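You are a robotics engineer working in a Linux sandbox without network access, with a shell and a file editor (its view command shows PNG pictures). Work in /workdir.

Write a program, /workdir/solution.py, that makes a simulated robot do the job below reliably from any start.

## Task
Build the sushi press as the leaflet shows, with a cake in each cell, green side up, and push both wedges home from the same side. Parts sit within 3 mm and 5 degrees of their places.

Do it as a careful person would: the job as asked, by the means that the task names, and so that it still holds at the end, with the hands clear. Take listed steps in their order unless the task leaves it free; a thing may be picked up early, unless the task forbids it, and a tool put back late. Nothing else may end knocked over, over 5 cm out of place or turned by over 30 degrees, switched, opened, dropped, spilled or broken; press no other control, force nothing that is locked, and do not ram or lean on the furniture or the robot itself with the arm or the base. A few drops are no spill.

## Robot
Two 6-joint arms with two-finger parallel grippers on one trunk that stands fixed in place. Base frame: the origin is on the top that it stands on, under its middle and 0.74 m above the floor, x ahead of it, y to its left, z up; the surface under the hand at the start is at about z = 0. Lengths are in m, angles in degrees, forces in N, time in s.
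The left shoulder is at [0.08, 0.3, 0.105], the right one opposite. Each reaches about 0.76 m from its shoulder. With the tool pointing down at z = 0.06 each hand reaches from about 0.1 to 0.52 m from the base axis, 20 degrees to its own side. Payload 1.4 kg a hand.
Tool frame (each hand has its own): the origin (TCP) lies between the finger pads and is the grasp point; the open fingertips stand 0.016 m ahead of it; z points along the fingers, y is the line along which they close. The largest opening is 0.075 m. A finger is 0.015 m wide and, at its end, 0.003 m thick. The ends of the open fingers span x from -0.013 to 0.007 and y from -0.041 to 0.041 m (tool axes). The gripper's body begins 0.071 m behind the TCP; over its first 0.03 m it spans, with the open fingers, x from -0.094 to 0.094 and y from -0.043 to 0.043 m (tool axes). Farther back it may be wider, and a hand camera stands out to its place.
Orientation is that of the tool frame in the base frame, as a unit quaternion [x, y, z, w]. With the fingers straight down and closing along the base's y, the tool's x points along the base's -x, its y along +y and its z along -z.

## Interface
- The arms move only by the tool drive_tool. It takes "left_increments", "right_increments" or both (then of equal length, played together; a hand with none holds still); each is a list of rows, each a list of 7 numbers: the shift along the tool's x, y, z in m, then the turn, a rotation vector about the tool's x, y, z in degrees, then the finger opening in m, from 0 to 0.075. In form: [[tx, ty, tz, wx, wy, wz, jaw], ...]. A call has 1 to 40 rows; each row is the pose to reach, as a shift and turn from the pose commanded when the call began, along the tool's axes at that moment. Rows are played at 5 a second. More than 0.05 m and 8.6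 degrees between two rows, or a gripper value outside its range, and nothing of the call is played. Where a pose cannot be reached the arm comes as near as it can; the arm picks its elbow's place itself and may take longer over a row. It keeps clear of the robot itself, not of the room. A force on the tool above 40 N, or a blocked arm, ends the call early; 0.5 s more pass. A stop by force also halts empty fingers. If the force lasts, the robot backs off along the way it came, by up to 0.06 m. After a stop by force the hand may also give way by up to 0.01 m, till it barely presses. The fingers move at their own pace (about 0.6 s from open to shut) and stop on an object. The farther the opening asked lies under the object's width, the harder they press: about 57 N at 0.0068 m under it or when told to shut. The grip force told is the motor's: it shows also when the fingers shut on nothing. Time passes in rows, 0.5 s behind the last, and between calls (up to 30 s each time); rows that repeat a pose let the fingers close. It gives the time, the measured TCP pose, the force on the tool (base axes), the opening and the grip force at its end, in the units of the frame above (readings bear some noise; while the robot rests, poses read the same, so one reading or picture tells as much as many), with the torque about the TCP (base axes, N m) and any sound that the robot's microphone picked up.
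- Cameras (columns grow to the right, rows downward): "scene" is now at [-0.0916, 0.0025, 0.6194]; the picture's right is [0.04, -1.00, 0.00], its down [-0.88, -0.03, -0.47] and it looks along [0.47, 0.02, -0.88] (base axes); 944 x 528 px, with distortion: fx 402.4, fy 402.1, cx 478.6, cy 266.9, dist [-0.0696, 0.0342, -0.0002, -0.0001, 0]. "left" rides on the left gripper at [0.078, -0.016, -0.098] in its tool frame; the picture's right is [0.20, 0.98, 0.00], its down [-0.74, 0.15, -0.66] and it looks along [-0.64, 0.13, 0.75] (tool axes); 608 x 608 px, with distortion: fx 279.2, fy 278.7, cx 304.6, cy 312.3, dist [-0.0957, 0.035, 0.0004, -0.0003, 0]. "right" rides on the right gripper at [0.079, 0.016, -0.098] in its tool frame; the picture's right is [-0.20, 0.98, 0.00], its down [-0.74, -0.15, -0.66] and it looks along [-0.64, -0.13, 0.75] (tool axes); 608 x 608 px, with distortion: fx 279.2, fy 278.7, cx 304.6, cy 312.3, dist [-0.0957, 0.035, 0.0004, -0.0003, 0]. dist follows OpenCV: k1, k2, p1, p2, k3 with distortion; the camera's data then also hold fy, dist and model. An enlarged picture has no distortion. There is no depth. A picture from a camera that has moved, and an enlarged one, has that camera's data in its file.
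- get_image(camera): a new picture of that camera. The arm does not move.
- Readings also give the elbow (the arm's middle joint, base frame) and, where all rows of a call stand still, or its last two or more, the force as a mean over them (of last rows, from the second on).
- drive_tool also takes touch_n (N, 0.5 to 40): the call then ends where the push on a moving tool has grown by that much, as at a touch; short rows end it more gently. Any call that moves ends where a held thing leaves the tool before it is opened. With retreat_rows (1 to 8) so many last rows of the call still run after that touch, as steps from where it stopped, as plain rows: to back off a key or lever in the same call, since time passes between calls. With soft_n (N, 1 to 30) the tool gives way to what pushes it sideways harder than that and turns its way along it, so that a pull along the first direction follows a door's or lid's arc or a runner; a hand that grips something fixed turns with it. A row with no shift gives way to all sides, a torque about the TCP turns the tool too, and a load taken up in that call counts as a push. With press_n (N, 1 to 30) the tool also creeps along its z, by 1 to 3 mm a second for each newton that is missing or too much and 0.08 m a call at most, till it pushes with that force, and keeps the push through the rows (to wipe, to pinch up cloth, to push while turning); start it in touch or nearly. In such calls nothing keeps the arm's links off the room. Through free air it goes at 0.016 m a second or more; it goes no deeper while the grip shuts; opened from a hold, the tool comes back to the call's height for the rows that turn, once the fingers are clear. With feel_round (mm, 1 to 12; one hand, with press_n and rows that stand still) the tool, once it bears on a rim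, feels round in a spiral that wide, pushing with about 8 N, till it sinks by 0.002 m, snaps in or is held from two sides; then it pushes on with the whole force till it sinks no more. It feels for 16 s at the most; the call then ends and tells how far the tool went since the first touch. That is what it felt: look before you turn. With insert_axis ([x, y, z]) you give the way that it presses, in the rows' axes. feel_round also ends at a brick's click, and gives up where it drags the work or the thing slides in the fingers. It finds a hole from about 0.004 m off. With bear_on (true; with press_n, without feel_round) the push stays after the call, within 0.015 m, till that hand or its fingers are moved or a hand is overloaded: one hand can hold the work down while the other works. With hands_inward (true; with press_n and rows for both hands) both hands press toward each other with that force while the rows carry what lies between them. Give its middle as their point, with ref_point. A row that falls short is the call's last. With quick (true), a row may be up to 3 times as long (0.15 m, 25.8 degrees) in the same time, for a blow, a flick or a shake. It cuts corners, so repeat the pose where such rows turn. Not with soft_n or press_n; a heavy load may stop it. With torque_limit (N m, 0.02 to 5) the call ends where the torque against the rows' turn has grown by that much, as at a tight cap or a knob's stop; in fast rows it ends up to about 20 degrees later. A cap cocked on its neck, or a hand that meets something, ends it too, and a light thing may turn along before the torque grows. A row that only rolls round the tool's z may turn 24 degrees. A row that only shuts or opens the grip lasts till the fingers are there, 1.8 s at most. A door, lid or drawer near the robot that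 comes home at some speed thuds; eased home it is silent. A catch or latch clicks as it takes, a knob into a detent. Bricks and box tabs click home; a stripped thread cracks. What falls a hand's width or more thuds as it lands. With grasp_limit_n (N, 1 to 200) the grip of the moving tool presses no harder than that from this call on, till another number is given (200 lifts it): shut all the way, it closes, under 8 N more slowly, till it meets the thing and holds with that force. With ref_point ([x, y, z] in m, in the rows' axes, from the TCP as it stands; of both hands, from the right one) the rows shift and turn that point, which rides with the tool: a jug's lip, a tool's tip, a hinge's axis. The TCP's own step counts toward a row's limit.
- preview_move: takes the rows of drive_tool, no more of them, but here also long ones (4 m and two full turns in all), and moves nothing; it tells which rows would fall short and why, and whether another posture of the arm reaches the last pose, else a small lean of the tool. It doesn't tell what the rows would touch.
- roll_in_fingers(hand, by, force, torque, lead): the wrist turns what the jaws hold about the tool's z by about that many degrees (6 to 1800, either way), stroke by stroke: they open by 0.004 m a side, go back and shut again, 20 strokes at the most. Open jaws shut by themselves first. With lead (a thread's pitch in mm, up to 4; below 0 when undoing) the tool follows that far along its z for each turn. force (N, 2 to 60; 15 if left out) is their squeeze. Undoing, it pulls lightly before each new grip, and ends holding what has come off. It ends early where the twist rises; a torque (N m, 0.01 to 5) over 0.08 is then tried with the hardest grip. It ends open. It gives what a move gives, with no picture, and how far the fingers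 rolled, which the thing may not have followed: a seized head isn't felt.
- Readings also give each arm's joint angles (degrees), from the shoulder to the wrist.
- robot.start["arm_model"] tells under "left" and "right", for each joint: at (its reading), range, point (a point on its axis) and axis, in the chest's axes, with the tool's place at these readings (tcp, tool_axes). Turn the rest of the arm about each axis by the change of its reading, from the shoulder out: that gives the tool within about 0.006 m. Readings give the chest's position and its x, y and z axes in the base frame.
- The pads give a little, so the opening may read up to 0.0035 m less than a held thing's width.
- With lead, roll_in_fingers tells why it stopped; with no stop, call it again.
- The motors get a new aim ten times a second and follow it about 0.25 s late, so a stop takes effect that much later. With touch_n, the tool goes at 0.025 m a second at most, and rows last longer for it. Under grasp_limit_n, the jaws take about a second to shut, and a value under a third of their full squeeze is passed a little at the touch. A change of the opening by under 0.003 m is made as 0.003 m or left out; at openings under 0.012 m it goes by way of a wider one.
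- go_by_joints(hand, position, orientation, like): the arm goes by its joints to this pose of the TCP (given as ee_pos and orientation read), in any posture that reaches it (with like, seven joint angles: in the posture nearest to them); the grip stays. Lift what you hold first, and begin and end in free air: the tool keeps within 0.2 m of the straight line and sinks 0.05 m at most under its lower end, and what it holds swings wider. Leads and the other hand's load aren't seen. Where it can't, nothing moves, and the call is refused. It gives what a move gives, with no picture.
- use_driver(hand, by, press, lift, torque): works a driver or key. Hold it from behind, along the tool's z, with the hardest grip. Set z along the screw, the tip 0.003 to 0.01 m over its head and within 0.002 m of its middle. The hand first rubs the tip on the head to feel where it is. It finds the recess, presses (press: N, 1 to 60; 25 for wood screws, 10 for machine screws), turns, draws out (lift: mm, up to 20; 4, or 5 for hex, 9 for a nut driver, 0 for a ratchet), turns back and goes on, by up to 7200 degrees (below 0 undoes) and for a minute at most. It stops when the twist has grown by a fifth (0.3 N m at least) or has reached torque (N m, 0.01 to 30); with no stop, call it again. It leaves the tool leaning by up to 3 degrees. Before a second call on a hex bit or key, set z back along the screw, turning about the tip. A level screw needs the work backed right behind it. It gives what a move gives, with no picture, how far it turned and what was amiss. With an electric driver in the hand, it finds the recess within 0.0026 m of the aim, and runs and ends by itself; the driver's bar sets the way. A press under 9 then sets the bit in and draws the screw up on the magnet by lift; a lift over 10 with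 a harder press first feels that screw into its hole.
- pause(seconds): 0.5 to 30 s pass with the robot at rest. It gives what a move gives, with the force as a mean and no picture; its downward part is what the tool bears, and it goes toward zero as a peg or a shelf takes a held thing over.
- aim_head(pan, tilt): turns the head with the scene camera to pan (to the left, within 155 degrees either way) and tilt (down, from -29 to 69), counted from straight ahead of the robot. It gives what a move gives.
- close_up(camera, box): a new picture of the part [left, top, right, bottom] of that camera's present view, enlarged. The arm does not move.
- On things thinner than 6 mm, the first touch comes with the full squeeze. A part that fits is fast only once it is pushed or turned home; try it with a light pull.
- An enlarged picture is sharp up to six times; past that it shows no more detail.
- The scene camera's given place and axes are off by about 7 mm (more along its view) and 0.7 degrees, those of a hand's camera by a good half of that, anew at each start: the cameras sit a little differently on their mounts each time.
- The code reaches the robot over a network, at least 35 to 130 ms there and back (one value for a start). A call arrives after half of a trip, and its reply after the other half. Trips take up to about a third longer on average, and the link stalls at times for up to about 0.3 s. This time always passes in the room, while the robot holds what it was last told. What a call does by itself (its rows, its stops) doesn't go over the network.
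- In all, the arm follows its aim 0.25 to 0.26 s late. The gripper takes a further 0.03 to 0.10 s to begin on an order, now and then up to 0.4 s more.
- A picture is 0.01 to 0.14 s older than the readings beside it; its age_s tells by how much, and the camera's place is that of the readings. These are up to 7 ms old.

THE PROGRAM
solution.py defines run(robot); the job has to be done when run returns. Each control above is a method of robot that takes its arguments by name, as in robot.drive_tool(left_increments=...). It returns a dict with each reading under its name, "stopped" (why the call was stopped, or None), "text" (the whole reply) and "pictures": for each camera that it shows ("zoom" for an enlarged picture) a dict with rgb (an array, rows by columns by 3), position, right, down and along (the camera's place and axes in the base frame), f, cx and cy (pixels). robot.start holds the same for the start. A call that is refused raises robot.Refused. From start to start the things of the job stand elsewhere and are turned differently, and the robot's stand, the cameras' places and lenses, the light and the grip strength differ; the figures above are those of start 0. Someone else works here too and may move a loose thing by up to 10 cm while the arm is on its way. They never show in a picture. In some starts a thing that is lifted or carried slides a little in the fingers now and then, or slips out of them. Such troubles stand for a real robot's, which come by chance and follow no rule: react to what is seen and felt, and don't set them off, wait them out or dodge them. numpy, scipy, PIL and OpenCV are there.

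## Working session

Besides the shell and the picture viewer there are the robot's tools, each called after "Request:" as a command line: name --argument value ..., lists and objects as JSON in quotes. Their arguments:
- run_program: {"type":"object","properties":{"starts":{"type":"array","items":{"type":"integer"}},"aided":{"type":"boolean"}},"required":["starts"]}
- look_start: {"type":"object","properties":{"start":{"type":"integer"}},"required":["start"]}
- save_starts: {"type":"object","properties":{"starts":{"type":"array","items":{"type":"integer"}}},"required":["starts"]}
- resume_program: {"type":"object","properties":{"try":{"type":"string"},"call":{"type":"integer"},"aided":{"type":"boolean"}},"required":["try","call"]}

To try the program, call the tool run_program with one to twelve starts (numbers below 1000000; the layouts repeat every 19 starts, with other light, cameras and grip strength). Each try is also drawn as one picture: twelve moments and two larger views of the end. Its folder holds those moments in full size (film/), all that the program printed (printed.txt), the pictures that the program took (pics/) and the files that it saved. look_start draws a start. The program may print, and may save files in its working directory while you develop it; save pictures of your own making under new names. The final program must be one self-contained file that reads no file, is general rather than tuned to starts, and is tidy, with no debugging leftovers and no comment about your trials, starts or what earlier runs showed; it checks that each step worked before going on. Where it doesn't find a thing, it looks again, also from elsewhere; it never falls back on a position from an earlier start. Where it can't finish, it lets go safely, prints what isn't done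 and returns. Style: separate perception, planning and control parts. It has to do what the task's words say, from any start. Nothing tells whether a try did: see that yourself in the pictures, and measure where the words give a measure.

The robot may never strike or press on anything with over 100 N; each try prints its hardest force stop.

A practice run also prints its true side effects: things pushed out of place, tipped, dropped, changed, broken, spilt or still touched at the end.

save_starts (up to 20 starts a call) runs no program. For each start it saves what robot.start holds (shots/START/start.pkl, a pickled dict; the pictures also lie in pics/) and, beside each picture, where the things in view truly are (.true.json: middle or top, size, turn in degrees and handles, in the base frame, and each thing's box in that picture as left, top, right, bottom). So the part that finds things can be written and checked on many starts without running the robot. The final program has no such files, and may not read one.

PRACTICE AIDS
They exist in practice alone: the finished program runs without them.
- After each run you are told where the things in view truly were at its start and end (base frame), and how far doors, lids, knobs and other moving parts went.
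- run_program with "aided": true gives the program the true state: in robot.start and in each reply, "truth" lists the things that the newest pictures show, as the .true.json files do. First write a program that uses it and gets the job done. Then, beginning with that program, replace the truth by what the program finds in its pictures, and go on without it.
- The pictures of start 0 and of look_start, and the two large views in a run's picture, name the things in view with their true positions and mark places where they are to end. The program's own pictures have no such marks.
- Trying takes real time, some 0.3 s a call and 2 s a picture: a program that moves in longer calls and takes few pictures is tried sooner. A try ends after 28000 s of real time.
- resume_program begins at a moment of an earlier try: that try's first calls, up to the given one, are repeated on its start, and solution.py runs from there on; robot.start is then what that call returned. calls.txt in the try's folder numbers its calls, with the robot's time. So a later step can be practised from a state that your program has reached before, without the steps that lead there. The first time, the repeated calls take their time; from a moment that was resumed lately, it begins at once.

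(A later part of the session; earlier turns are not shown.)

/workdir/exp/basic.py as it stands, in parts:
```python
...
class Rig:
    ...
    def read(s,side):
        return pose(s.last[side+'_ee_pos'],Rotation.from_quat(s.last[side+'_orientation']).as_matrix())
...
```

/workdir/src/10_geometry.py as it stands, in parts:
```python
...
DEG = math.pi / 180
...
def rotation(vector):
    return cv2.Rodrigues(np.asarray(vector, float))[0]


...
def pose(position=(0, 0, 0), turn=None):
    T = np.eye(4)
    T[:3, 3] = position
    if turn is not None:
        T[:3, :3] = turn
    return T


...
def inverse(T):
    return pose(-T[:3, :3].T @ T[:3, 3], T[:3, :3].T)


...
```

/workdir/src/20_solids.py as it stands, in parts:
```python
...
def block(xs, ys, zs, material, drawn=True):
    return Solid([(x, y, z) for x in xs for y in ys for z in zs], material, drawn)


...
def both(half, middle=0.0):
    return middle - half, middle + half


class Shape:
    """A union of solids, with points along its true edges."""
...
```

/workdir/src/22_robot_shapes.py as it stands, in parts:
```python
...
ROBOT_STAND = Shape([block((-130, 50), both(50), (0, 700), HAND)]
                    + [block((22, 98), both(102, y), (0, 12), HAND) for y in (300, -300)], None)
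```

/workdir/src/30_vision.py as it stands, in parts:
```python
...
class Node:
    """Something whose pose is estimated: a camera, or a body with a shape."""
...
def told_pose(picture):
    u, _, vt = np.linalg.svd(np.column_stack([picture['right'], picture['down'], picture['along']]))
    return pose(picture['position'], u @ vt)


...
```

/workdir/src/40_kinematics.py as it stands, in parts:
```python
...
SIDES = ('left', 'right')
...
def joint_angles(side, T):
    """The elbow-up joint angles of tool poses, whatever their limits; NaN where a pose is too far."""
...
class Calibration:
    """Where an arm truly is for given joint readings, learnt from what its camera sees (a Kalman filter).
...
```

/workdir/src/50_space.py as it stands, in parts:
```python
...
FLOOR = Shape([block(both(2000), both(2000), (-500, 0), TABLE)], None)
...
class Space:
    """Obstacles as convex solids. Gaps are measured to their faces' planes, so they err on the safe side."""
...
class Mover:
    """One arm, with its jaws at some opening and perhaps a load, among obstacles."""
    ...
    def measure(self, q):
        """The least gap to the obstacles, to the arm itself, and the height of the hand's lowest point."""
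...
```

```bash
cd /workdir && cat src/30_vision.py src/40_kinematics.py
```

```text
# ======================================================================================
# Perception: pictures, and fitting shapes to their edges
# ======================================================================================
class Node:
    """Something whose pose is estimated: a camera, or a body with a shape."""

    def __init__(self, T, shape=None):
        self.T, self.shape = T, shape


def told_pose(picture):
    u, _, vt = np.linalg.svd(np.column_stack([picture['right'], picture['down'], picture['along']]))
    return pose(picture['position'], u @ vt)


class View:
    """A picture without distortion, the camera node that took it, and the shapes that hid things in it."""

    def __init__(self, picture, camera, screens=()):
        self.camera, self.screens = camera, list(screens)
        self.focal = np.array([picture['f'], picture.get('fy') or picture['f']], float)
        self.middle = np.array([picture['cx'], picture['cy']], float) - 0.5
        rgb = np.ascontiguousarray(picture['rgb'][..., :3])
        self.size = np.array(rgb.shape[1::-1])
        if picture.get('dist') is not None:
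            K = np.array([[self.focal[0], 0, self.middle[0]], [0, self.focal[1], self.middle[1]], [0, 0, 1]])
            maps = cv2.initUndistortRectifyMap(K, np.asarray(picture['dist'], float), None, K,
                                               tuple(map(int, self.size)), cv2.CV_32FC1)
            rgb = cv2.remap(rgb, *maps, cv2.INTER_CUBIC, borderMode=cv2.BORDER_REPLICATE)
        self.rgb = rgb
        self.smooth = cv2.GaussianBlur(rgb.astype(np.float32), (0, 0), 0.7)

    def pixels(self, local):
        return local[..., :2] / np.maximum(local[..., 2:], 1e-3) * self.focal + self.middle

    def project(self, points):
        return self.pixels(apply(inverse(self.camera.T), points))

    def inside(self, pixels, border=3):
        return ((pixels > border) & (pixels < self.size - 1 - border)).all(-1)

    def rays(self, pixels):
        flat = (np.asarray(pixels, float) - self.middle) / self.focal
        return np.concatenate([flat, np.ones_like(flat[..., :1])], -1) @ self.camera.T[:3, :3].T

    def on_level(self, pixels, height):
        rays, eye = self.rays(pixels), self.camera.T[:3, 3]
        return eye + rays * ((height - eye[2]) / np.minimum(rays[..., 2:], -1e-3))

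    def unhidden(self, points, bodies):
        eye = self.camera.T[:3, 3]
        seen = np.ones(len(points), bool)
        for node, grow in [(b, -0.1 * MM) for b in bodies] + [(s, 1.5 * MM) for s in self.screens]:
            left = np.nonzero(seen)[0]
            seen[left] = node.shape.entry(node.T, eye, points[left], grow)[0] > 1
        return seen


def sample(image, pixels):
    grid = pixels.reshape(len(pixels), -1, 2).astype(np.float32)
    values = cv2.remap(image, grid, None, cv2.INTER_LINEAR, borderMode=cv2.BORDER_REPLICATE)
    return values.reshape(*pixels.shape[:-1], *image.shape[2:])


def skew(points):
    x, y, z = np.moveaxis(points, -1, 0)
    o = np.zeros_like(x)
    return np.stack([np.stack([o, -z, y], -1), np.stack([z, o, -x], -1), np.stack([-y, x, o], -1)], -2)


class Trace:
    """The visible edge points of one body in one view, and the picture's edges near them."""

    def __init__(self, view, body, bodies, most=700):
        self.view, self.body = view, body
        shape, T = body.shape, inverse(view.camera.T) @ body.T
        local = apply(T, shape.points)
        rays = local / np.linalg.norm(local, axis=1, keepdims=True)
        facing = -np.einsum('nki,ni->nk', shape.normals @ T[:3, :3].T, rays)
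        end_on = np.abs(((shape.tangents @ T[:3, :3].T) * rays).sum(1)) > 0.97
        keep = np.nonzero((local[:, 2] > 0.02) & view.inside(view.pixels(local)) & (facing.max(1) > 0) & ~end_on)[0]
        keep = keep[::max(1, len(keep) // (2 * most))]
        keep = keep[view.unhidden(apply(body.T, shape.points[keep]), bodies)]
        self.index = keep[::max(1, round(len(keep) / most))]
        self.points, self.facing = shape.points[self.index], facing[self.index]

    def measure(self, reach):
        """Looks across each edge point, that many pixels both ways."""
        view, shape = self.view, self.body.shape
        T = inverse(view.camera.T) @ self.body.T
        self.origin = view.pixels(apply(T, self.points))
        along = view.pixels(apply(T, self.points + MM * shape.tangents[self.index])) - self.origin
        scale = np.linalg.norm(along, axis=1, keepdims=True)
        along /= scale
        self.across = along[:, ::-1] * (1, -1)
        steps = np.arange(-reach - 2, reach + 3)
        grid = self.origin[:, None] + steps[:, None] * self.across[:, None]
        spread = (np.clip(0.8 * scale, 1.0, 3.0) * along)[:, None]
        rows = [sample(view.smooth, grid + k * spread) for k in (-1, 0, 1)]
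        profile = sum(rows) / 3
        slope = np.linalg.norm(profile[:, 2:] - profile[:, :-2], axis=2) / 2
        drift = np.linalg.norm(rows[2] - rows[0], axis=2)[:, 1:-1] / (2 * np.linalg.norm(spread, axis=2))
        contrast = np.maximum(slope - drift, 0) / (profile[:, 1:-1].mean(2) + 40)
        before, here, after = slope[:, :-2], slope[:, 1:-1], slope[:, 2:]
        strength = np.where((here >= before) & (here > after), contrast[:, 1:-1], 0)
        self.strength = strength ** 2 / (strength ** 2 + 0.03 ** 2)
        self.offsets = steps[2:-2] + np.clip((after - before) / np.maximum(2 * (2 * here - before - after), 1e-6), -0.5, 0.5)
        best = np.argsort(-self.strength, axis=1)[:, :6]
        self.peak_strength = np.take_along_axis(self.strength, best, 1)
        self.peak_offsets = np.take_along_axis(self.offsets, best, 1)

    def linearise(self):
        """How far each point has moved across its edge, and how that changes with the body's and the camera's pose."""
        view = self.view
        T = inverse(view.camera.T) @ self.body.T
        local = apply(T, self.points)
        gone = ((view.pixels(local) - self.origin) * self.across).sum(1)
        g = self.across * view.focal / local[:, 2:]
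        g = np.c_[g, -(g * local[:, :2]).sum(1) / local[:, 2]]
        h = g @ T[:3, :3]
        return gone, np.c_[h, np.cross(self.points, h)], -np.c_[g, np.cross(local, g)]

    def pull(self, gone, width):
        """The offset to the likely edge of each point, and how far it is to be trusted."""
        gaps = self.peak_offsets - gone[:, None]
        weights = self.peak_strength * np.exp(-0.5 * (gaps / width) ** 2)
        total = weights.sum(1)
        return (weights * gaps).sum(1) / np.maximum(total, 1e-9), total / (total + 0.15), weights.max(1)


def spread(shifts, turns, about=None):
    """The covariance of a pose from deviations (mm, degrees) along and round the axes of a frame given in its own."""
    C = np.diag(np.r_[np.broadcast_to(shifts, 3) * MM, np.broadcast_to(turns, 3) * DEG] ** 2)
    return C if about is None else adjoint(about) @ C @ adjoint(about).T


def adjoint(T):
    A = np.kron(np.eye(2), T[:3, :3])
    A[:3, 3:] = skew(T[:3, 3]) @ T[:3, :3]
    return A


class Prior:
    """What is known of a node's pose beforehand: in the world, or in the frame of an anchor node."""

    def __init__(self, node, covariance, anchor=None):
        self.node, self.anchor, self.covariance = node, anchor, covariance
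        self.mean = node.T.copy() if anchor is None else inverse(anchor.T) @ node.T
        self.weight = np.linalg.inv(covariance)

    def error(self):
        return to_twist(inverse(self.mean if self.anchor is None else self.anchor.T @ self.mean) @ self.node.T)

    def cost(self):
        return float(self.error() @ self.weight @ self.error())


def noise(trace):
    """The deviation of one edge point in pixels, widened because neighbours err alike."""
    depth = np.linalg.norm(trace.view.camera.T[:3, 3] - trace.body.T[:3, 3])
    return 1.5 + 0.5 * MM * trace.view.focal[0] / max(depth, 0.1)


def adjust(traces, priors, widths):
    """Moves the nodes that have a prior till the edges fit; gives each node's covariance."""
    nodes = list(dict.fromkeys(p.node for p in priors))
    slot = {node: slice(6 * i, 6 * i + 6) for i, node in enumerate(nodes)}
    for width in widths:
        A, b = np.zeros((6 * len(nodes),) * 2), np.zeros(6 * len(nodes))
        for trace in traces:
            gone, by_body, by_camera = trace.linearise()
            gap, trust, _ = trace.pull(gone, width)
            J = np.zeros((len(gap), len(b)))
            for node, part in ((trace.body, by_body), (trace.view.camera, by_camera)):
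                if node in slot:
                    J[:, slot[node]] = part
            weighted = J.T * trust / (noise(trace) ** 2 + width ** 2)
            A += weighted @ J
            b += weighted @ gap
        for prior in priors:
            J = np.zeros((6, len(b)))
            J[:, slot[prior.node]] = np.eye(6)
            if prior.anchor in slot:
                J[:, slot[prior.anchor]] = -adjoint(inverse(prior.mean))
            A += J.T @ prior.weight @ J
            b -= J.T @ prior.weight @ prior.error()
        step = np.linalg.solve(A, b)
        for node in nodes:
            node.T = node.T @ from_twist(step[slot[node]])
    C = np.linalg.inv(A)
    return {node: C[slot[node], slot[node]] for node in nodes}


def trace_all(pairs, bodies, reach, most=700):
    traces = [t for t in (Trace(view, body, bodies, most) for view, body in pairs) if len(t.index) >= 6]
    for trace in traces:
        trace.measure(reach)
    return traces


def agreement(traces, width=1.2):
    """The share of the edge points that lie on an edge of the picture, and their number."""
    hits = [trace.pull(trace.linearise()[0], width)[2] for trace in traces]
    return (float(np.concatenate(hits).mean()), sum(map(len, hits))) if hits else (0.0, 0)


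def refine(pairs, bodies, priors, reach=6):
    """Fits from a good start. Pairs are (view, body); bodies are all that may hide others."""
    traces = trace_all(pairs, bodies, reach)
    covariances = adjust(traces, priors, [reach / 2, reach / 3, 1.5, 1.5, 1.2, 1.2, 1.0, 1.0])
    return traces, covariances


def proposals(pairs, bodies, prior, count, carried=()):
    """The likeliest distinct poses of one node within its prior. Carried nodes move along with it."""
    node, root = prior.node, np.linalg.cholesky(prior.covariance)
    traces = [t for t in (Trace(view, body, bodies, 250) for view, body in pairs if body not in carried) if len(t.index) >= 6]
    if not traces:
        return [node.T]
    slopes = []
    for trace in traces:
        trace.measure(1)
        slopes.append(trace.linearise()[1 if trace.body is node else 2] @ root)
    J = np.vstack(slopes)
    reach = int(np.clip(2.8 * np.percentile(np.linalg.norm(J, axis=1), 80), 6, 90))
    for trace in traces:
        trace.measure(reach)
    strength = np.vstack([t.strength for t in traces])
    padded, rows = np.pad(strength, ((0, 0), (1, 1))), np.arange(len(J))
    rng = np.random.default_rng(0)
    draws = rng.normal(size=(2500, 6)) * rng.uniform(0.3, 1.4, (2500, 1))
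    width = max(reach / 12, 1.5)
    while True:
        field = ndimage.grey_dilation(padded, structure=-0.35 * (np.arange(-int(2 * width), int(2 * width) + 1)[None] / width) ** 2)
        field = np.maximum(field, 0).astype(np.float32)
        columns = np.clip(np.rint(draws @ J.T).astype(int) + reach + 1, 0, 2 * reach + 2)
        score = field[rows, columns].mean(1) - 0.003 * (draws ** 2).sum(1)
        kept = []
        for i in np.argsort(-score)[:400]:
            if all(np.abs(J[::7] @ (draws[i] - k)).mean() > max(0.6 * width, 1.5) for k in kept):
                kept.append(draws[i])
            if len(kept) == 16:
                break
        if width <= 1.5:
            return [node.T @ from_twist(root @ k) for k in kept[:count]]
        jitter = np.linalg.cholesky(np.linalg.inv(J.T @ J / len(J) / (0.5 * width) ** 2 + 6 * np.eye(6)))
        draws = np.repeat(kept, 80, 0)
        draws += rng.normal(size=draws.shape) @ jitter.T * rng.uniform(0, 1.3, (len(draws), 1))
        width = max(width / 1.7, 1.5)


def locate(pairs, bodies, prior, count=3):
    """Finds one node within its prior; gives the agreement, the number of edge points and the covariance."""
    node, results = prior.node, []
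    for T in proposals(pairs, bodies, prior, count):
        node.T = T
        refine(pairs, bodies, [prior], 7)
        traces, covariances = refine(pairs, bodies, [prior], 4)
        share, number = agreement(traces)
        results.append((share - 0.002 * prior.cost(), share, number, covariances[node], node.T))
    _, share, number, covariance, node.T = max(results, key=lambda r: r[0])
    return share, number, covariance


# ======================================================================================
# Planning: arm kinematics
# ======================================================================================
SIDES = ('left', 'right')
ARM_FOOT = {'left': np.array([0.06, 0.3, 0.105]), 'right': np.array([0.06, -0.3, 0.105])}
SHOULDER, UPPER_ARM, FOREARM, WRIST = 0.02, 0.264, (0.245, 0.06), 0.074
TOOL_IN_WRIST = pose((0.1663, 0, -0.044), np.array([[0, 0, 1.0], [0, 1, 0], [-1, 0, 0]]))
JOINT_AXES = (Z, Y, Y, Y, Z, X)
JOINT_OFFSETS = np.array([[0, 0, 0], [SHOULDER, 0, 0], [0, 0, UPPER_ARM], [FOREARM[0], 0, FOREARM[1]],
                          [WRIST, 0, 0], [0, 0, 0]])
JOINT_LOW = np.array([-146, -88, -88, -88, -88, -118]) * DEG
JOINT_HIGH = np.array([146, 118, 85, 88, 88, 118]) * DEG


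def link_poses(side, q):
    """Poses of the six links and, last, of the tool."""
    T, poses = pose(ARM_FOOT[side]), []
    for offset, axis, angle in zip(JOINT_OFFSETS, JOINT_AXES, q):
        T = T @ pose(offset, rotation(axis * angle))
        poses.append(T)
    return poses + [T @ TOOL_IN_WRIST]


def tool_pose(side, q):
    return link_poses(side, q)[-1]


def joint_angles(side, T):
    """The elbow-up joint angles of tool poses, whatever their limits; NaN where a pose is too far."""
    W = T @ inverse(TOOL_IN_WRIST)
    px, py, pz = np.moveaxis(W[..., :3, 3] - ARM_FOOT[side], -1, 0)
    yaw = np.arctan2(py, px)
    c, s = np.cos(yaw)[..., None], np.sin(yaw)[..., None]
    ahead, aside = c * W[..., 0, :3] + s * W[..., 1, :3], c * W[..., 1, :3] - s * W[..., 0, :3]
    swing = np.arcsin(np.clip(aside[..., 0], -1, 1))
    pitch = np.arctan2(-W[..., 2, 0], ahead[..., 0])
    roll = np.arctan2(-aside[..., 2], aside[..., 1])
    r = np.hypot(px, py) - SHOULDER - WRIST * np.cos(pitch)
    h = pz + WRIST * np.sin(pitch)
    fore, reach = math.hypot(*FOREARM), np.hypot(r, h)
    cosine = (UPPER_ARM ** 2 + reach ** 2 - fore ** 2) / (2 * UPPER_ARM * np.maximum(reach, 1e-6))
    lean = np.arctan2(r, h) - np.arccos(np.where(np.abs(cosine) < 1, cosine, np.nan))
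    dip = np.arctan2(UPPER_ARM * np.cos(lean) - h, r - UPPER_ARM * np.sin(lean)) + math.atan2(FOREARM[1], FOREARM[0])
    return np.stack([yaw, lean, dip - lean, pitch - dip, swing, roll], -1)


def joint_margin(q):
    return np.nan_to_num(np.minimum(q - JOINT_LOW, JOINT_HIGH - q).min(-1), nan=-1.0)


class Calibration:
    """Where an arm truly is for given joint readings, learnt from what its camera sees (a Kalman filter).

    The state holds the joints' zero errors, the foot's pose error, the camera's mounting error and the joints' sag.
    """
    DEVIATIONS = np.r_[[1.6 * DEG] * 6, [7 * MM] * 3, [0.8 * DEG] * 3, [3 * MM] * 3, [0.35 * DEG] * 3, [0.12 * DEG] * 3]
    MASSES = ((1, (0, 0, 0.13), 1.0), (2, (0.125, 0, 0.05), 0.9), (3, (0.06, 0, 0.02), 0.75), (5, (0.09, 0, -0.015), 0.75))
    MOUNT = slice(12, 18)

    def __init__(self, side, mount):
        self.side, self.told_mount = side, mount
        self.state, self.covariance = np.zeros(21), np.diag(self.DEVIATIONS ** 2)
        self.rest, self.rest_at = np.zeros(6), np.zeros(6)

    def _foot(self, state):
        return pose(ARM_FOOT[self.side]) @ from_twist(state[6:12]) @ pose(-ARM_FOOT[self.side])

    def _loads(self, q):
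        links = link_poses(self.side, q)
        outward = links[0][:3, 0]
        return np.array([sum(9.81 * mass * (apply(links[k], centre) - links[j][:3, 3]) @ outward
                             for k, centre, mass in self.MASSES if k >= j) for j in (1, 2, 3)]) - (5, 5, 0)

    def _model(self, q, state, loads):
        return self._foot(state) @ tool_pose(self.side, q + state[:6] + np.r_[0, state[18:] * loads, 0, 0])

    def mount(self):
        return self.told_mount @ from_twist(self.state[self.MOUNT])

    def tool(self, q):
        """The true tool pose. What the model left unexplained at the last picture counts near that posture."""
        near = math.exp(-(np.linalg.norm(q - self.rest_at) / (25 * DEG)) ** 2)
        return self._model(q, self.state, self._loads(q)) @ from_twist(near * self.rest)

    def links(self, q):
        foot = self._foot(self.state)
        return [foot @ T for T in link_poses(self.side, q + self.state[:6])]

    def rough_joints(self, T):
        return joint_angles(self.side, inverse(self._foot(self.state)) @ T) - self.state[:6]

    def joints(self, T):
        q = goal = self.rough_joints(T)
        for _ in range(2):
            if np.isfinite(q).all():
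                q = q + np.nan_to_num(goal - self.rough_joints(self.tool(q)))
        return q

    def _camera(self, q):
        """The camera's pose by the model, and its derivative by the state."""
        loads = self._loads(q)

        def at(state):
            return self._model(q, state, loads) @ self.told_mount @ from_twist(state[self.MOUNT])
        C = at(self.state)
        return C, np.column_stack([to_twist(inverse(C) @ at(self.state + 1e-5 * e)) / 1e-5 for e in np.eye(21)])

    def camera_covariance(self, q):
        H = self._camera(q)[1]
        return H @ self.covariance @ H.T + spread(1.0, 0.25)

    def _update(self, H, error, covariance):
        gain = self.covariance @ H.T @ np.linalg.inv(H @ self.covariance @ H.T + covariance)
        self.state = self.state + gain @ error
        self.covariance = (np.eye(21) - gain @ H) @ self.covariance

    def learn_mount(self, mount, covariance):
        self._update(np.eye(21)[self.MOUNT], to_twist(inverse(self.mount()) @ mount), covariance)

    def learn(self, q, camera, covariance):
        C, H = self._camera(q)
        self._update(H, to_twist(inverse(C) @ camera), covariance + spread(0.6, 0.15))
        self.rest_at = q
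        self.rest = to_twist(inverse(self._model(q, self.state, self._loads(q))) @ camera @ inverse(self.mount()))
```

```bash
cd /workdir && cat src/50_space.py exp/basic.py exp/e3.py dev/vlib.py dev/pmodels.py dev/tile.py
```

```text
# ======================================================================================
# Planning: clearance and paths
# ======================================================================================
SIGHT = 30 * MM
CARRY_HEIGHT = 60 * MM
FLOOR = Shape([block(both(2000), both(2000), (-500, 0), TABLE)], None)


class Cloud:
    """Points that ride on a moving frame, with a ball round them."""

    def __init__(self, points):
        self.points = np.asarray(points, np.float32)
        self.centre = (self.points.min(0) + self.points.max(0)) / 2
        self.radius = float(np.linalg.norm(self.points - self.centre, axis=1).max())


FINGER_CLOUDS = {sign: [Cloud(skin(shape.solids[:1], 4 * MM)), Cloud(skin(shape.solids[1:], 8 * MM))]
                 for sign, shape in FINGERS.items()}
PALM_CLOUD, CAMERA_CLOUD = Cloud(skin(PALM.solids, 12 * MM)), Cloud(skin(CAMERA_BODY.solids, 8 * MM))
LINK_CLOUDS = {k: Cloud(skin(shape.solids, 25 * MM)) for k, shape in LINKS.items() if k >= 2}


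class Space:
    """Obstacles as convex solids. Gaps are measured to their faces' planes, so they err on the safe side."""

    def __init__(self, nodes):
        most = max(node.shape.planes.shape[1] for node in nodes)
        stack = []
        for node in nodes:
            planes = node.shape.planes @ inverse(node.T)
            stack.append(np.concatenate([planes] + [planes[:, :1]] * (most - planes.shape[1]), 1))
        self.planes = np.concatenate(stack).transpose(1, 0, 2).astype(np.float32)

    def gap(self, clouds):
        """The least gap to clouds given as (pose, cloud), up to SIGHT."""
        centres = np.array([T[:3, :3] @ cloud.centre + T[:3, 3] for T, cloud in clouds], np.float32)
        rough = (self.planes[..., :3] @ centres.T + self.planes[..., 3:]).max(0)
        least = SIGHT
        for (T, cloud), gaps in zip(clouds, rough.T):
            near = np.nonzero(gaps < cloud.radius + least)[0]
            if len(near):
                planes = self.planes[:, near] @ T.astype(np.float32)
                least = min(least, float((planes[..., :3] @ cloud.points.T + planes[..., 3:]).max(0).min()))
        return least


def hand_frames(T, jaw, mount):
    """Poses of the two fingers, the palm and the camera."""
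    return T @ shift(y=jaw / 2), T @ shift(y=-jaw / 2), T, T @ mount


def hand_nodes(T, jaw, mount):
    return [Node(*pair) for pair in zip(hand_frames(T, jaw, mount), (FINGERS[1], FINGERS[-1], PALM, CAMERA_BODY))]


def hand_clouds(T, jaw, mount):
    plus, minus, palm, camera = hand_frames(T, jaw, mount)
    return ([(plus, c) for c in FINGER_CLOUDS[1]] + [(minus, c) for c in FINGER_CLOUDS[-1]]
            + [(palm, PALM_CLOUD), (camera, CAMERA_CLOUD)])


def lowest(clouds):
    return min(float((cloud.points @ T[2, :3]).min() + T[2, 3]) for T, cloud in clouds)


OWN_LINKS = {k: Space([Node(np.eye(4), LINKS[k])]) for k in (0, 1, 2)}


class Mover:
    """One arm, with its jaws at some opening and perhaps a load, among obstacles."""

    def __init__(self, calibration, space, jaw, load=None):
        self.calibration, self.space, self.jaw, self.load = calibration, space, jaw, load
        self.mount = calibration.mount()

    def clouds(self, T):
        carried = [(T @ self.load[0], self.load[1])] if self.load else []
        return hand_clouds(T, self.jaw, self.mount) + carried

    def measure(self, q):
        """The least gap to the obstacles, to the arm itself, and the height of the hand's lowest point."""
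        links = self.calibration.links(q)
        clouds = self.clouds(links[-1])
        gap = self.space.gap(clouds + [(links[k], cloud) for k, cloud in LINK_CLOUDS.items()])
        own = SIGHT
        for k, space in OWN_LINKS.items():
            back = inverse(links[k])
            own = min(own, space.gap([(back @ T, cloud) for T, cloud in clouds]))
        return gap, own, lowest(clouds)

    def gap(self, q):
        if joint_margin(q) < 0.5 * DEG:
            return -1.0
        gap, own, _ = self.measure(q)
        return min(gap, own - 2 * MM)

    def is_free(self, q, margin):
        if joint_margin(q) < 1.5 * DEG:
            return False
        gap, own, height = self.measure(q)
        return gap >= margin and own >= 8 * MM and height >= CARRY_HEIGHT

    def straight(self, A, B, step=8 * MM):
        """Joint angles along the tool's straight way; None where that leaves the arm's range."""
        qs = self.calibration.rough_joints(np.array([A] + line(A, B, step, 3 * DEG)))
        if joint_margin(qs).min() < 0.5 * DEG or np.abs(np.diff(qs, axis=0)).max() > 15 * DEG:
            return None
        return qs

    def way_out(self, q, margin):
        """A short straight way from a tight spot into free air, as joint angles; None if there is none."""
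        if self.is_free(q, margin):
            return [q]
        T = self.calibration.links(q)[-1]
        home = unit((ARM_FOOT[self.calibration.side] - T[:3, 3]) * (1, 1, 0))
        tight = min(self.gap(q) - 0.7 * MM, 4 * MM)
        options = [(up + 0.8 * abs(back) + 0.9 * abs(front) + 0.0012 * lean, up, back, front, lean)
                   for up in (0, 0.015, 0.03, 0.05, 0.075, 0.1) for back in (0, 0.03, 0.07, 0.12, -0.04)
                   for front in (0, 0.04, 0.09) for lean in (0, 12, 25)]
        for _, up, back, front, lean in sorted(options)[1:]:
            end = pose(T[:3, 3] + up * Z + back * home - front * X, rotation(np.cross(Z, home) * lean * DEG) @ T[:3, :3])
            if self.is_free(self.calibration.rough_joints(end), margin):
                qs = self.straight(T, end)
                if qs is not None and all(self.gap(step) >= tight for step in qs[1:]):
                    return [q] + list(qs[1:])
        return None

    def sweeps_free(self, a, b, margin):
        count = math.ceil(travel(a, b) / (1.6 * margin))
        order = sorted(range(1, count), key=lambda i: -(i & -i))
        return all(self.is_free(a + (b - a) * i / count, margin) for i in order)

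    def connect(self, a, b, margin, tries=400):
        """A path between two free postures: straight in the joints, else by two random trees; shortened."""
        if self.sweeps_free(a, b, margin):
            return [a, b]
        rng = np.random.default_rng(1)
        trees = [[(a, None)], [(b, None)]]
        for attempt in range(tries):
            grown, other = trees[attempt % 2], trees[1 - attempt % 2]
            width = min(1.0, 0.3 + attempt / 60) * np.array([25, 30, 30, 35, 30, 40]) * DEG
            goal = np.clip(a + (b - a) * rng.random() + rng.normal(size=6) * width - np.array([0, 12, 0, 10, 0, 0]) * DEG,
                           JOINT_LOW + 3 * DEG, JOINT_HIGH - 3 * DEG)
            near = min(grown, key=lambda node: travel(node[0], goal))
            goal = near[0] + (goal - near[0]) * min(1.0, 0.25 / travel(near[0], goal))
            if not (self.is_free(goal, margin) and self.sweeps_free(near[0], goal, margin)):
                continue
            grown.append((goal, near))
            for mate in sorted(other, key=lambda node: travel(node[0], goal))[:2]:
                if self.sweeps_free(goal, mate[0], margin):
                    path = branch(grown[-1])[::-1] + branch(mate)
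                    return self.shorten(path if attempt % 2 == 0 else path[::-1], margin, rng)
        return None

    def shorten(self, path, margin, rng):
        for _ in range(25):
            i, j = sorted(rng.choice(len(path) - 1, 2, replace=False))
            a, b = (path[k] + (path[k + 1] - path[k]) * rng.random() for k in (i, j))
            if self.sweeps_free(a, b, margin):
                path = path[:i + 1] + [a, b] + path[j + 1:]
        return path

    def path(self, a, b):
        """Joint angles from one posture to another, out of and into tight spots; None if no way is found."""
        for margin in (12 * MM, 7 * MM):
            leave, enter = self.way_out(a, margin), self.way_out(b, margin)
            middle = leave and enter and self.connect(leave[-1], enter[-1], margin)
            if middle:
                return leave[:-1] + middle + enter[-2::-1]
        return None


def travel(a, b):
    """About how far the hand's farthest point goes between two postures."""
    return float(np.linalg.norm((b - a) * (0.5, 0.45, 0.4, 0.27, 0.2, 0.16))) + 1e-9


def branch(node):
    return [node[0]] + (branch(node[1]) if node[1] else [])


import pickle
class Rig:
    def __init__(s, robot):
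        s.r=robot; s.last=robot.start; s.log=[]; s.jaw={k:0.075 for k in SIDES}
        s.cmd={k:s.read(k) for k in SIDES}
    def read(s,side):
        return pose(s.last[side+'_ee_pos'],Rotation.from_quat(s.last[side+'_orientation']).as_matrix())
    def note(s,kind,r,**kw):
        s.log.append(dict(kind=kind,r={k:v for k,v in r.items() if k!='text'},state={k:v for k,v in s.last.items() if k not in('pictures','text')},**kw))
    def path(s,side,poses,jaw=None,**kw):
        if jaw is not None: s.jaw[side]=jaw
        for i in range(0,len(poses),40):
            rows=[]
            for P in poses[i:i+40]:
                v=to_twist(inverse(s.cmd[side])@P)
                rows.append([*map(float,v[:3]),*map(float,v[3:]/DEG),s.jaw[side]])
            s.last=s.r.drive_tool(**{side+'_increments':rows},**kw)
            s.cmd[side]=poses[i:i+40][-1]
            s.note('move',s.last,side=side,cmd=s.cmd[side])
            if s.last['stopped']: print('STOP',s.last['stopped']); s.cmd[side]=s.read(side); break
    def to(s,side,T,step=0.03,**kw): s.path(side,line(s.cmd[side],T,step,8*DEG),**kw)
    def joints(s,side,T):
        q0=joint_angles(side,s.cmd[side]); q1=joint_angles(side,T)
        assert joint_margin(q1)>0,(side,q1/DEG if q1 is not None else None)
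        n=2
        while True:
            P=[tool_pose(side,q0+(q1-q0)*i/n) for i in range(n+1)]
            d=np.array([distance(a,b) for a,b in zip(P,P[1:])]).max(0)
            if d[0]<0.04 and d[1]<8.3*DEG: break
            n+=1
        s.path(side,P[1:])
    def pic(s,cam,tag=''):
        r=s.r.get_image(camera=cam); s.note('pic',r,cam=cam,tag=tag); return r['pictures'][cam]
    def zoom(s,cam,box,tag=''):
        r=s.r.close_up(camera=cam,box=[int(b) for b in box]); s.note('pic',r,cam=cam,tag=tag); return r['pictures']['zoom']
    def head(s,pan,tilt):
        s.last=s.r.aim_head(pan=pan,tilt=tilt)
    def save(s):
        pickle.dump(s.log,open('log.pkl','wb'))
def proj(p,P):
    d=np.atleast_2d(P)-p['position']
    x=d@p['right']/(d@p['along']); y=d@p['down']/(d@p['along'])
    if 'dist' in p:
        k=p['dist']; r2=x*x+y*y; f=1+k[0]*r2+k[1]*r2*r2; x=x*f;y=y*f
    return np.c_[p['cx']+p['f']*x,p['cy']+p.get('fy',p['f'])*y]
def box_of(p,P,m=5):
    u=proj(p,P); h,w=p['rgb'].shape[:2]
    return [max(0,u[:,0].min()-m),max(0,u[:,1].min()-m),min(w,u[:,0].max()+m),min(h,u[:,1].max()+m)]
def cube(c,r):
    return np.array(c)+np.array([[i,j,k] for i in(-1,1) for j in(-1,1) for k in(-1,1)])*r
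def run(robot):
    g=Rig(robot)
    tr={}
    for t in robot.start['truth']: tr.setdefault(t['name'],[]).append(t)
    TT=lambda t: pose(t['centre'],rotation(Z*t['yaw']*DEG))
    obs=[Node(np.eye(4),FLOOR),Node(np.eye(4),ROBOT_STAND),Node(np.eye(4),Shape([block((540,800),(-300,200),(0,270),0)],None))]
    for t in robot.start['truth']:
        obs.append(Node(TT(t),Shape([block(*[both(s*500) for s in t['size']],0)],None)))
    cal={s:Calibration(s,inverse(g.read(s))@told_pose(robot.start['pictures'][s])) for s in SIDES}
    rng=np.random.default_rng(0)
    def look(side,c,r,az,el,d,tag):
        other=[s for s in SIDES if s!=side][0]
        Lk=link_poses(other,joint_angles(other,g.cmd[other]))
        sp=Space(obs+[Node(Lk[k],LINKS[k]) for k in LINKS]+hand_nodes(Lk[-1],.075,cal[other].mount()))
        mv=Mover(cal[side],sp,.075)
        for k in range(3000):
            w=min(1,k/1500)
            a=(az+rng.normal()*25*w)*DEG; e=(el+abs(rng.normal())*15*w)*DEG
            eye=c+(d+.06*w*rng.random())*np.array([math.cos(e)*math.cos(a),math.cos(e)*math.sin(a),math.sin(e)])
            C=frame(eye,c-eye,rng.normal(size=3))@turn(X,-rng.uniform(15,38)*DEG)@turn(Y,rng.uniform(-25,25)*DEG)
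            T=C@inverse(cal[side].mount()); q=joint_angles(side,T)
            if joint_margin(q)<4*DEG: continue
            gap,own,h=mv.measure(q)
            if gap<.022 or own<.015: continue
            t=time.time(); path=mv.path(joint_angles(side,g.cmd[side]),q)
            if path is None: continue
            print(tag,k,len(path),'%.1fs'%(time.time()-t),'el',e/DEG)
            P=[]
            for q0,q1 in zip(path,path[1:]):
                n=math.ceil(max(travel(q0,q1)/.03,np.abs(q1-q0).sum()/8/DEG))
                P+=[tool_pose(side,q0+(q1-q0)*(i+1)/n) for i in range(n)]
            g.path(side,P+P[-1:]*2)
            p=g.pic(side,'raw_'+tag)
            g.zoom(side,box_of(p,cube(c,np.array(r)),14),tag)
            return
        print('no',tag,az,el)
    b=np.array(tr['sushi press base'][0]['centre'])*[1,1,0]
    w=np.array(tr['wedge'][0]['centre'])
    for az,el in((136,15),(-44,15),(180,80),(-134,20)): look('right',w,.022,az,el,.13,'wedge')
    c=np.array(tr['knotweed sushi cake'][0]['centre'])
    for az,el in((-29,15),(61,15),(-90,80)): look('right',c,.025,az,el,.13,'cake')
    l=np.array(tr['pressing lid'][0]['centre'])
    for az,el in((180,12),(-90,20),(180,70)): look('right',l,[.03,.07,.02],az,el,.16,'lid')
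    look('right',l+[0,.06,0],.025,160,15,.12,'lid')
    r=np.array(tr['cross bar'][0]['centre'])
    for az,el in((180,30),(90,70)): look('right',r+[-.122,0,0],.02,az,el,.12,'bar')
    look('right',r,[.1,.02,.01],180,70,.2,'bar')
    for az,el in((180,15),(-135,45),(-90,60)): look('right',b+[-.033,-.1,.025],.02,az,el,.13,'base')
    for az,el in((180,5),(-135,20)): look('right',b+[0,-.122,.12],.018,az,el,.12,'base')
    l=np.array(tr['long mould wall'][0]['centre'])
    look('left',l+[0,-.055,0],[.01,.04,.02],180,15,.13,'long')
    l=np.array(tr['thick end wall'][1]['centre'])
    look('left',l,[.01,.045,.02],180,12,.13,'end')
    l=np.array(tr['thin divider'][1]['centre'])
    look('left',l,[.045,.01,.02],-90,20,.13,'div')
    l=np.array(tr['sushi mould board'][0]['centre'])
    look('left',l,[.1,.1,.01],180,75,.24,'board')
    pickle.dump(robot.start['truth'],open('truth.pkl','wb'))
    g.save()
import sys,glob,pickle,os
sys.path.insert(0,'/workdir/dev')
from tile import tile
for f in ('10_geometry','20_solids','30_vision','40_kinematics'):
    exec(compile(open(f'/workdir/src/{f}.py').read(),f,'exec'))
exec(open('/workdir/dev/pmodels.py').read())
np.set_printoptions(precision=2,suppress=True,linewidth=200)
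def draw(view,bodies,scale=1,im=None):
    im=cv2.resize(view.rgb[...,::-1],None,fx=scale,fy=scale,interpolation=cv2.INTER_CUBIC) if im is None else im
    for b in bodies:
        t=Trace(view,b,bodies,most=3000)
        for u in view.project(apply(b.T,t.points)):
            cv2.circle(im,tuple(np.round(((u+.5)*scale-.5)*16).astype(int)),12,(255,0,0),-1,cv2.LINE_AA,4)
    return im
def finger(s,h):
    y=lambda t:(s*h,s*(h+t))
    return [loft([((-4,7),y(3),16),((-18,7),y(7),0),((-39,7),y(14),-20)],HAND),
            loft([((-39,7),y(14),-20),((-60,7),y(21),-35)],HAND),
            loft([((-60,7),y(21),-35),((-97,7),y(28),-49),((-97,7),y(28),-70)],HAND)]
def hand_shape(jaw):
    return Shape(finger(1,jaw*500)+finger(-1,jaw*500)+[block((-97,7),both(46),(-87,-62),HAND),block((-73,-15),both(29),(-190,-87),HAND)],0)
def P(e): return list(e['r']['pictures'].values())[0]
def readpose(st,side): return pose(st[side+'_ee_pos'],Rotation.from_quat(st[side+'_orientation']).as_matrix())
def tw(T): return to_twist(T)/np.r_[[MM]*3,[DEG]*3]
def param_jac(name,par,sh,free):
    # d(points)/d(param), per mm
    idx=np.zeros((len(sh.points),3),int);tt=np.zeros(len(sh.points));done=np.zeros(len(sh.points),bool)
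    for k,s in enumerate(sh.solids):
        for a,b in s.edges():
            i=np.abs(s.raw-a).sum(1).argmin();j=np.abs(s.raw-b).sum(1).argmin()
            t=(sh.points-a)@(b-a)/((b-a)@(b-a)); d=np.linalg.norm(a+t[:,None]*(b-a)-sh.points,axis=1)
            m=(d<1e-7)&(t>0)&(t<1)&~done
            idx[m]=(k,i,j);tt[m]=t[m];done|=m
    def pts(p):
        S=MAKE[name](**p); A=np.array([S[k].raw[i] for k,i,j in idx]);B=np.array([S[k].raw[j] for k,i,j in idx]); return A+tt[:,None]*(B-A)
    return np.stack([(pts({**par,f:par[f]+.01})-sh.points)/.01 for f in free],-1)
def fit_params(name,par,free,pairs,others,priors,reaches=(8,6,4,4),sig=3):
    par=dict(par)
    for reach in reaches:
        sh=Shape(MAKE[name](**par)); D=param_jac(name,par,sh,free)
        bs=list({b for v,b in pairs if getattr(b,'name',None)==name})
        for b in bs: b.shape=sh
        traces=trace_all(pairs,bs+others,reach,1500)
        nodes=list(dict.fromkeys(p.node for p in priors)); n=len(free)
        slot={nd:slice(n+6*i,n+6*i+6) for i,nd in enumerate(nodes)}; dp=np.zeros(n)
        for width in (reach/2,reach/3,1.5,1.2,1.2):
            N=n+6*len(nodes);A=np.zeros((N,N));b=np.zeros(N)
            for t in traces:
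                if t.body in bs: t.points=sh.points[t.index]+D[t.index]@dp
                gone,jb,jc=t.linearise(); gap,trust,_=t.pull(gone,width)
                J=np.zeros((len(gap),N))
                if t.body in bs: J[:,:n]=np.einsum('ni,nik->nk',jb[:,:3],D[t.index])
                if t.body in slot:J[:,slot[t.body]]=jb
                if t.view.camera in slot:J[:,slot[t.view.camera]]=jc
                W=J.T*trust/(1+width**2);A+=W@J;b+=W@gap
            for p in priors:
                s=slot[p.node];A[s,s]+=p.weight;b[s]-=p.weight@p.error()
            A[:n,:n]+=np.eye(n)/sig**2; b[:n]-=dp/sig**2
            st=np.linalg.solve(A,b);dp+=st[:n]
            for nd in nodes: nd.T=nd.T@from_twist(st[slot[nd]])
        for f,d in zip(free,dp): par[f]+=d
        sd=np.sqrt(np.diag(np.linalg.inv(A)))[:n]
        print(reach,'%.3f'%agreement(traces)[0],' '.join(f'{f}={par[f]:.2f}({s:.2f})' for f,s in zip(free,sd)))
    sh=Shape(MAKE[name](**par))
    for b in bs: b.shape=sh
    return par
# parametric models for measuring
P0=dict(
 base=dict(slab=20,rail=26,floor=26,fy=27.5,fch=1.5,ry0=38.5,ry1=52,rch=1.5,sx0=103.5,sx1=110,sch=1.5,stop=26,px=122,pw=10,pd=8,m0=106,m1=120,mw=4.5,t0=132,tw=7.5,td=5.5,sy=58,sx=140),
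 long=dict(nz=25,c=2,ch=2,w1=5.4,w2=3.4,x1=86,x2=28,L=103,H=44,T=5),
 end=dict(nz=19,c=2,ch=2,w=5.4,x=33,L=50,H=38,T=5),
 div=dict(nz=19,c=2,ch=2,w=5.4,x=33,L=50,H=38,T=3),
 lid=dict(fx=24,fy=27,fz=12,fz0=0.01,fin=0.01,fin2=0.01,pitch=56,bx=81,by=18,bz=24,hx=60,hy=8,H=38),
 bar=dict(L=141,W=15,H=14,px=122,hw=10.5,hd=8.5,hw0=10.6,hd0=8.6),
 wedge=dict(hy=-8,w=4,z0=0.01,z1=14,z2=10,ty=26,tw=2.5,tz0=1,tz1=8,W=7,H=20),
)
def m_base(slab,rail,floor,fy,fch,ry0,ry1,rch,sx0,sx1,sch,stop,px,pw,pd,m0,m1,mw,t0,tw,td,sy,sx):
    S=[block(both(sx),both(sy),(0,slab),ORANGE),
       loft([(both(sx0),both(fy),slab),(both(sx0),both(fy),floor-fch),(both(sx0),both(fy-fch),floor)],PALE)]
    for s in(-1,1):
        S+=[loft([(both(sx0),(s*ry0,s*ry1),slab),(both(sx0),(s*ry0,s*ry1),rail-rch),(both(sx0),(s*(ry0+rch),s*ry1),rail)],ORANGE),
            loft([((s*sx0,s*sx1),both(ry1),slab),((s*sx0,s*sx1),both(ry1),stop-sch),((s*(sx0+sch),s*sx1),both(ry1),stop)],ORANGE),
            block(both(pw,s*px),both(pd),(slab,m0),PALE),
            block((s*px-pw,s*px-mw),both(pd),(m0,m1),PALE),block((s*px+mw,s*px+pw),both(pd),(m0,m1),PALE),
            loft([(both(pw,s*px),both(pd),m1),(both(pw,s*px),both(pd),t0),(both(tw,s*px),both(td),140)],PALE)]
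    return S
def comb(L,H,T,nz,notches,c,ch,up):
    z=(lambda h:h) if up else (lambda h:H-h)
    S=[block(both(L),both(T),(z(0),z(nz)),PALE)]
    xs=[-L]+[v for x,w in notches for v in(x-w,x+w)]+[L]
    for a,b in zip(xs[::2],xs[1::2]):
        o=[(a,z(nz)),(b,z(nz)),(a,z(H-ch)),(b,z(H-ch)),(a+c*(a>-L),z(H)),(b-c*(b<L),z(H))]
        S.append(prism(o,both(T),PALE))
    return S
def m_long(nz,c,ch,w1,w2,x1,x2,L,H,T): return comb(L,H,T,nz,[(-x1,w1),(-x2,w2),(x2,w2),(x1,w1)],c,ch,True)
def m_end(nz,c,ch,w,x,L,H,T): return comb(L,H,T,H-nz,[(-x,w),(x,w)],c,ch,False)
def m_lid(fx,fy,fz,fz0,fin,fin2,pitch,bx,by,bz,hx,hy,H):
    return [loft([(both(fx-fin,k*pitch),both(fy-fin2),0),(both(fx,k*pitch),both(fy),fz)],PALE) for k in(-1,0,1)]+[block(both(bx),both(by),(fz,bz),PALE),block(both(hx),both(hy),(bz,H),PALE)]
def m_bar(L,W,H,px,hw,hd,hw0,hd0):
    S=[loft([(both(px-hw0),both(W),0),(both(px-hw),both(W),H)],ORANGE)]
    for s in(-1,1):
        S+=[loft([((s*(px+hw0),s*L),both(W),0),((s*(px+hw),s*L),both(W),H)],ORANGE)]
        S+=[loft([(both(L),(s*hd0,s*W),0),(both(L),(s*hd,s*W),H)],ORANGE)]
    return S
def m_wedge(hy,w,z0,z1,z2,ty,tw,tz0,tz1,W,H):
    sec=[(hy,w,z0,z1),(ty,w,z0,z2),(30,tw,tz0,tz1)]
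    return [block(both(W),(-30,hy),(0,H),DARK),Solid([(s*a,y,z) for y,a,b,c in sec for s in(-1,1) for z in(b,c)],DARK)]
MAKE=dict(base=m_base,long=m_long,end=m_end,div=m_end,lid=m_lid,bar=m_bar,wedge=m_wedge)
import sys,cv2,numpy as np
def tile(ims,cols,scale=1.0,gamma=1.0):
    h=max(i.shape[0] for i in ims);w=max(i.shape[1] for i in ims)
    ims=[cv2.copyMakeBorder(i,0,h-i.shape[0],0,w-i.shape[1],0) for i in ims]
    while len(ims)%cols: ims.append(ims[0]*0)
    m=np.vstack([np.hstack(ims[i:i+cols]) for i in range(0,len(ims),cols)])
    if gamma!=1: m=(255*(m/255.)**gamma).astype(np.uint8)
    return cv2.resize(m,None,fx=scale,fy=scale,interpolation=cv2.INTER_AREA) if scale!=1 else m
if __name__=='__main__':
    cols,scale,gamma=int(sys.argv[1]),float(sys.argv[2]),float(sys.argv[3])
    cv2.imwrite('/workdir/dev/a.png',tile([cv2.imread(f) for f in sys.argv[4:]],cols,scale,gamma))
```

View /workdir/start0/pics/000_scene.png

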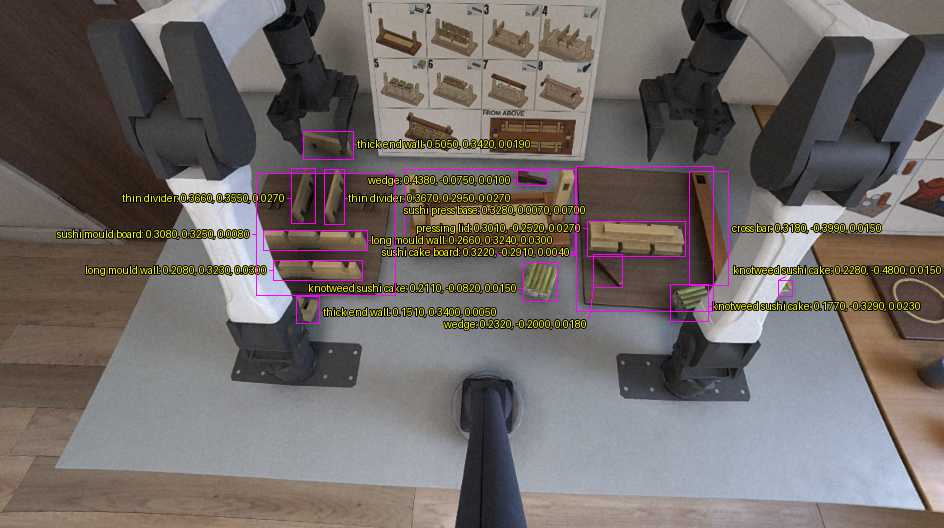

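```bash
cd /workdir && cat > dev/d1.py <<'E'
import pickle,json
src=''.join(open(f'/workdir/src/{f}.py').read() for f in ('10_geometry','20_solids','22_robot_shapes','30_vision','40_kinematics','50_space'))+open('/workdir/exp/basic.py').read()
exec(src)
np.set_printoptions(precision=3,suppress=True,linewidth=200)
st=pickle.load(open('shots/6/start.pkl','rb'))
truth=pickle.load(open('runs/006_start6/truth.pkl','rb'))
for t in truth: print(t)
rd=lambda s:pose(st[s+'_ee_pos'],Rotation.from_quat(st[s+'_orientation']).as_matrix())
cal={s:Calibration(s,inverse(rd(s))@told_pose(st['pictures'][s])) for s in SIDES}
TT=lambda t: pose(t['centre'],rotation(Z*t['yaw']*DEG))
obs=[Node(np.eye(4),FLOOR),Node(np.eye(4),ROBOT_STAND),Node(np.eye(4),Shape([block((540,800),(-300,200),(0,270),0)],None))]
for t in truth: obs.append(Node(TT(t),Shape([block(*[both(s*500) for s in t['size']],0)],None)))
q=joint_angles('right',rd('right'))
for o,n in zip(obs,['floor','stand','leaf']+[t['name'] for t in truth]):
    print(n,Mover(cal['right'],Space([o]),.075).measure(q))
E
python3 dev/d1.py; cat runs/007_start6/printed.txt | head
```

```text
{'name': 'sushi press base', 'centre': [0.375, -0.04, 0.07], 'size': [0.28, 0.116, 0.14], 'yaw': -90.0, 'tilt': 0, 'foot_top_z': [0.0, 0.14]}
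{'name': 'long mould wall', 'centre': [0.285, 0.267, 0.03], 'size': [0.206, 0.01, 0.044], 'yaw': -84.0, 'tilt': 0, 'foot_top_z': [0.008, 0.052]}
{'name': 'thick end wall', 'centre': [0.169, 0.342, 0.019], 'size': [0.1, 0.01, 0.038], 'yaw': -130.0, 'tilt': 0, 'foot_top_z': [0.0, 0.038]}
{'name': 'thin divider', 'centre': [0.439, 0.313, 0.027], 'size': [0.1, 0.006, 0.038], 'yaw': 6.0, 'tilt': 0, 'foot_top_z': [0.008, 0.046]}
{'name': 'long mould wall', 'centre': [0.343, 0.273, 0.03], 'size': [0.206, 0.01, 0.044], 'yaw': -84.0, 'tilt': 0, 'foot_top_z': [0.008, 0.052]}
{'name': 'thick end wall', 'centre': [0.254, 0.054, 0.019], 'size': [0.1, 0.01, 0.038], 'yaw': -90.0, 'tilt': 0, 'foot_top_z': [0.0, 0.038]}
{'name': 'thin divider', 'centre': [0.445, 0.253, 0.027], 'size': [0.1, 0.006, 0.038], 'yaw': 6.0, 'tilt': 0, 'foot_top_z': [0.008, 0.046]}
{'name': 'knotweed sushi cake', 'centre': [0.141, -0.132, 0.015], 'size': [0.045, 0.05, 0.03], 'yaw': -119.0, 'tilt': 0, 'foot_top_z': [0.0, 0.03]}
{'name': 'knotweed sushi cake', 'centre': [0.485, -0.258, 0.023], 'size': [0.045, 0.05, 0.03], 'yaw': 176.0, 'tilt': 0, 'foot_top_z': [0.008, 0.038]}
{'name': 'knotweed sushi cake', 'centre': [0.263, -0.537, 0.015], 'size': [0.045, 0.05, 0.03], 'yaw': -102.0, 'tilt': 0, 'foot_top_z': [0.0, 0.03]}
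{'name': 'pressing lid', 'centre': [0.353, -0.298, 0.027], 'size': [0.162, 0.054, 0.038], 'yaw': -91.0, 'tilt': 0, 'foot_top_z': [0.008, 0.046]}
{'name': 'cross bar', 'centre': [0.373, -0.445, 0.015], 'size': [0.282, 0.03, 0.014], 'yaw': -1.0, 'tilt': 0, 'foot_top_z': [0.008, 0.022]}
{'name': 'wedge', 'centre': [0.265, -0.134, 0.01], 'size': [0.014, 0.06, 0.02], 'yaw': 46.0, 'tilt': 0, 'foot_top_z': [0.0, 0.02]}
{'name': 'wedge', 'centre': [0.466, -0.123, 0.01], 'size': [0.014, 0.06, 0.02], 'yaw': -177.0, 'tilt': 0, 'foot_top_z': [0.0, 0.02]}
{'name': 'sushi mould board', 'centre': [0.385, 0.277, 0.008], 'size': [0.26, 0.26, 0.016], 'yaw': -84.0, 'tilt': 0, 'foot_top_z': [0.0, 0.016]}
{'name': 'sushi cake board', 'centre': [0.375, -0.337, 0.004], 'size': [0.26, 0.3, 0.008], 'yaw': -91.0, 'tilt': 0, 'foot_top_z': [0.0, 0.008]}
floor (0.03, 0.011076271533966064, 0.11501120977234797)
stand (0.03, 0.011076271533966064, 0.11501120977234797)
leaf (-0.0017104148864746094, 0.011076271533966064, 0.11501120977234797)
sushi press base (0.03, 0.011076271533966064, 0.11501120977234797)
long mould wall (0.03, 0.011076271533966064, 0.11501120977234797)
thick end wall (0.03, 0.011076271533966064, 0.11501120977234797)
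thin divider (0.03, 0.011076271533966064, 0.11501120977234797)
long mould wall (0.03, 0.011076271533966064, 0.11501120977234797)
thick end wall (0.03, 0.011076271533966064, 0.11501120977234797)
thin divider (0.03, 0.011076271533966064, 0.11501120977234797)
knotweed sushi cake (0.03, 0.011076271533966064, 0.11501120977234797)
knotweed sushi cake (0.03, 0.011076271533966064, 0.11501120977234797)
knotweed sushi cake (0.03, 0.011076271533966064, 0.11501120977234797)
pressing lid (0.03, 0.011076271533966064, 0.11501120977234797)
cross bar (0.03, 0.011076271533966064, 0.11501120977234797)
wedge (0.03, 0.011076271533966064, 0.11501120977234797)
wedge (0.03, 0.011076271533966064, 0.11501120977234797)
sushi mould board (0.03, 0.011076271533966064, 0.11501120977234797)
sushi cake board (0.03, 0.011076271533966064, 0.11501120977234797)
no wedge 136 15
no wedge -44 15
no wedge 180 80
no wedge -134 20
no cake -29 15
no cake 61 15
no cake -90 80
no lid 180 12
no lid -90 20
no lid 180 70
```

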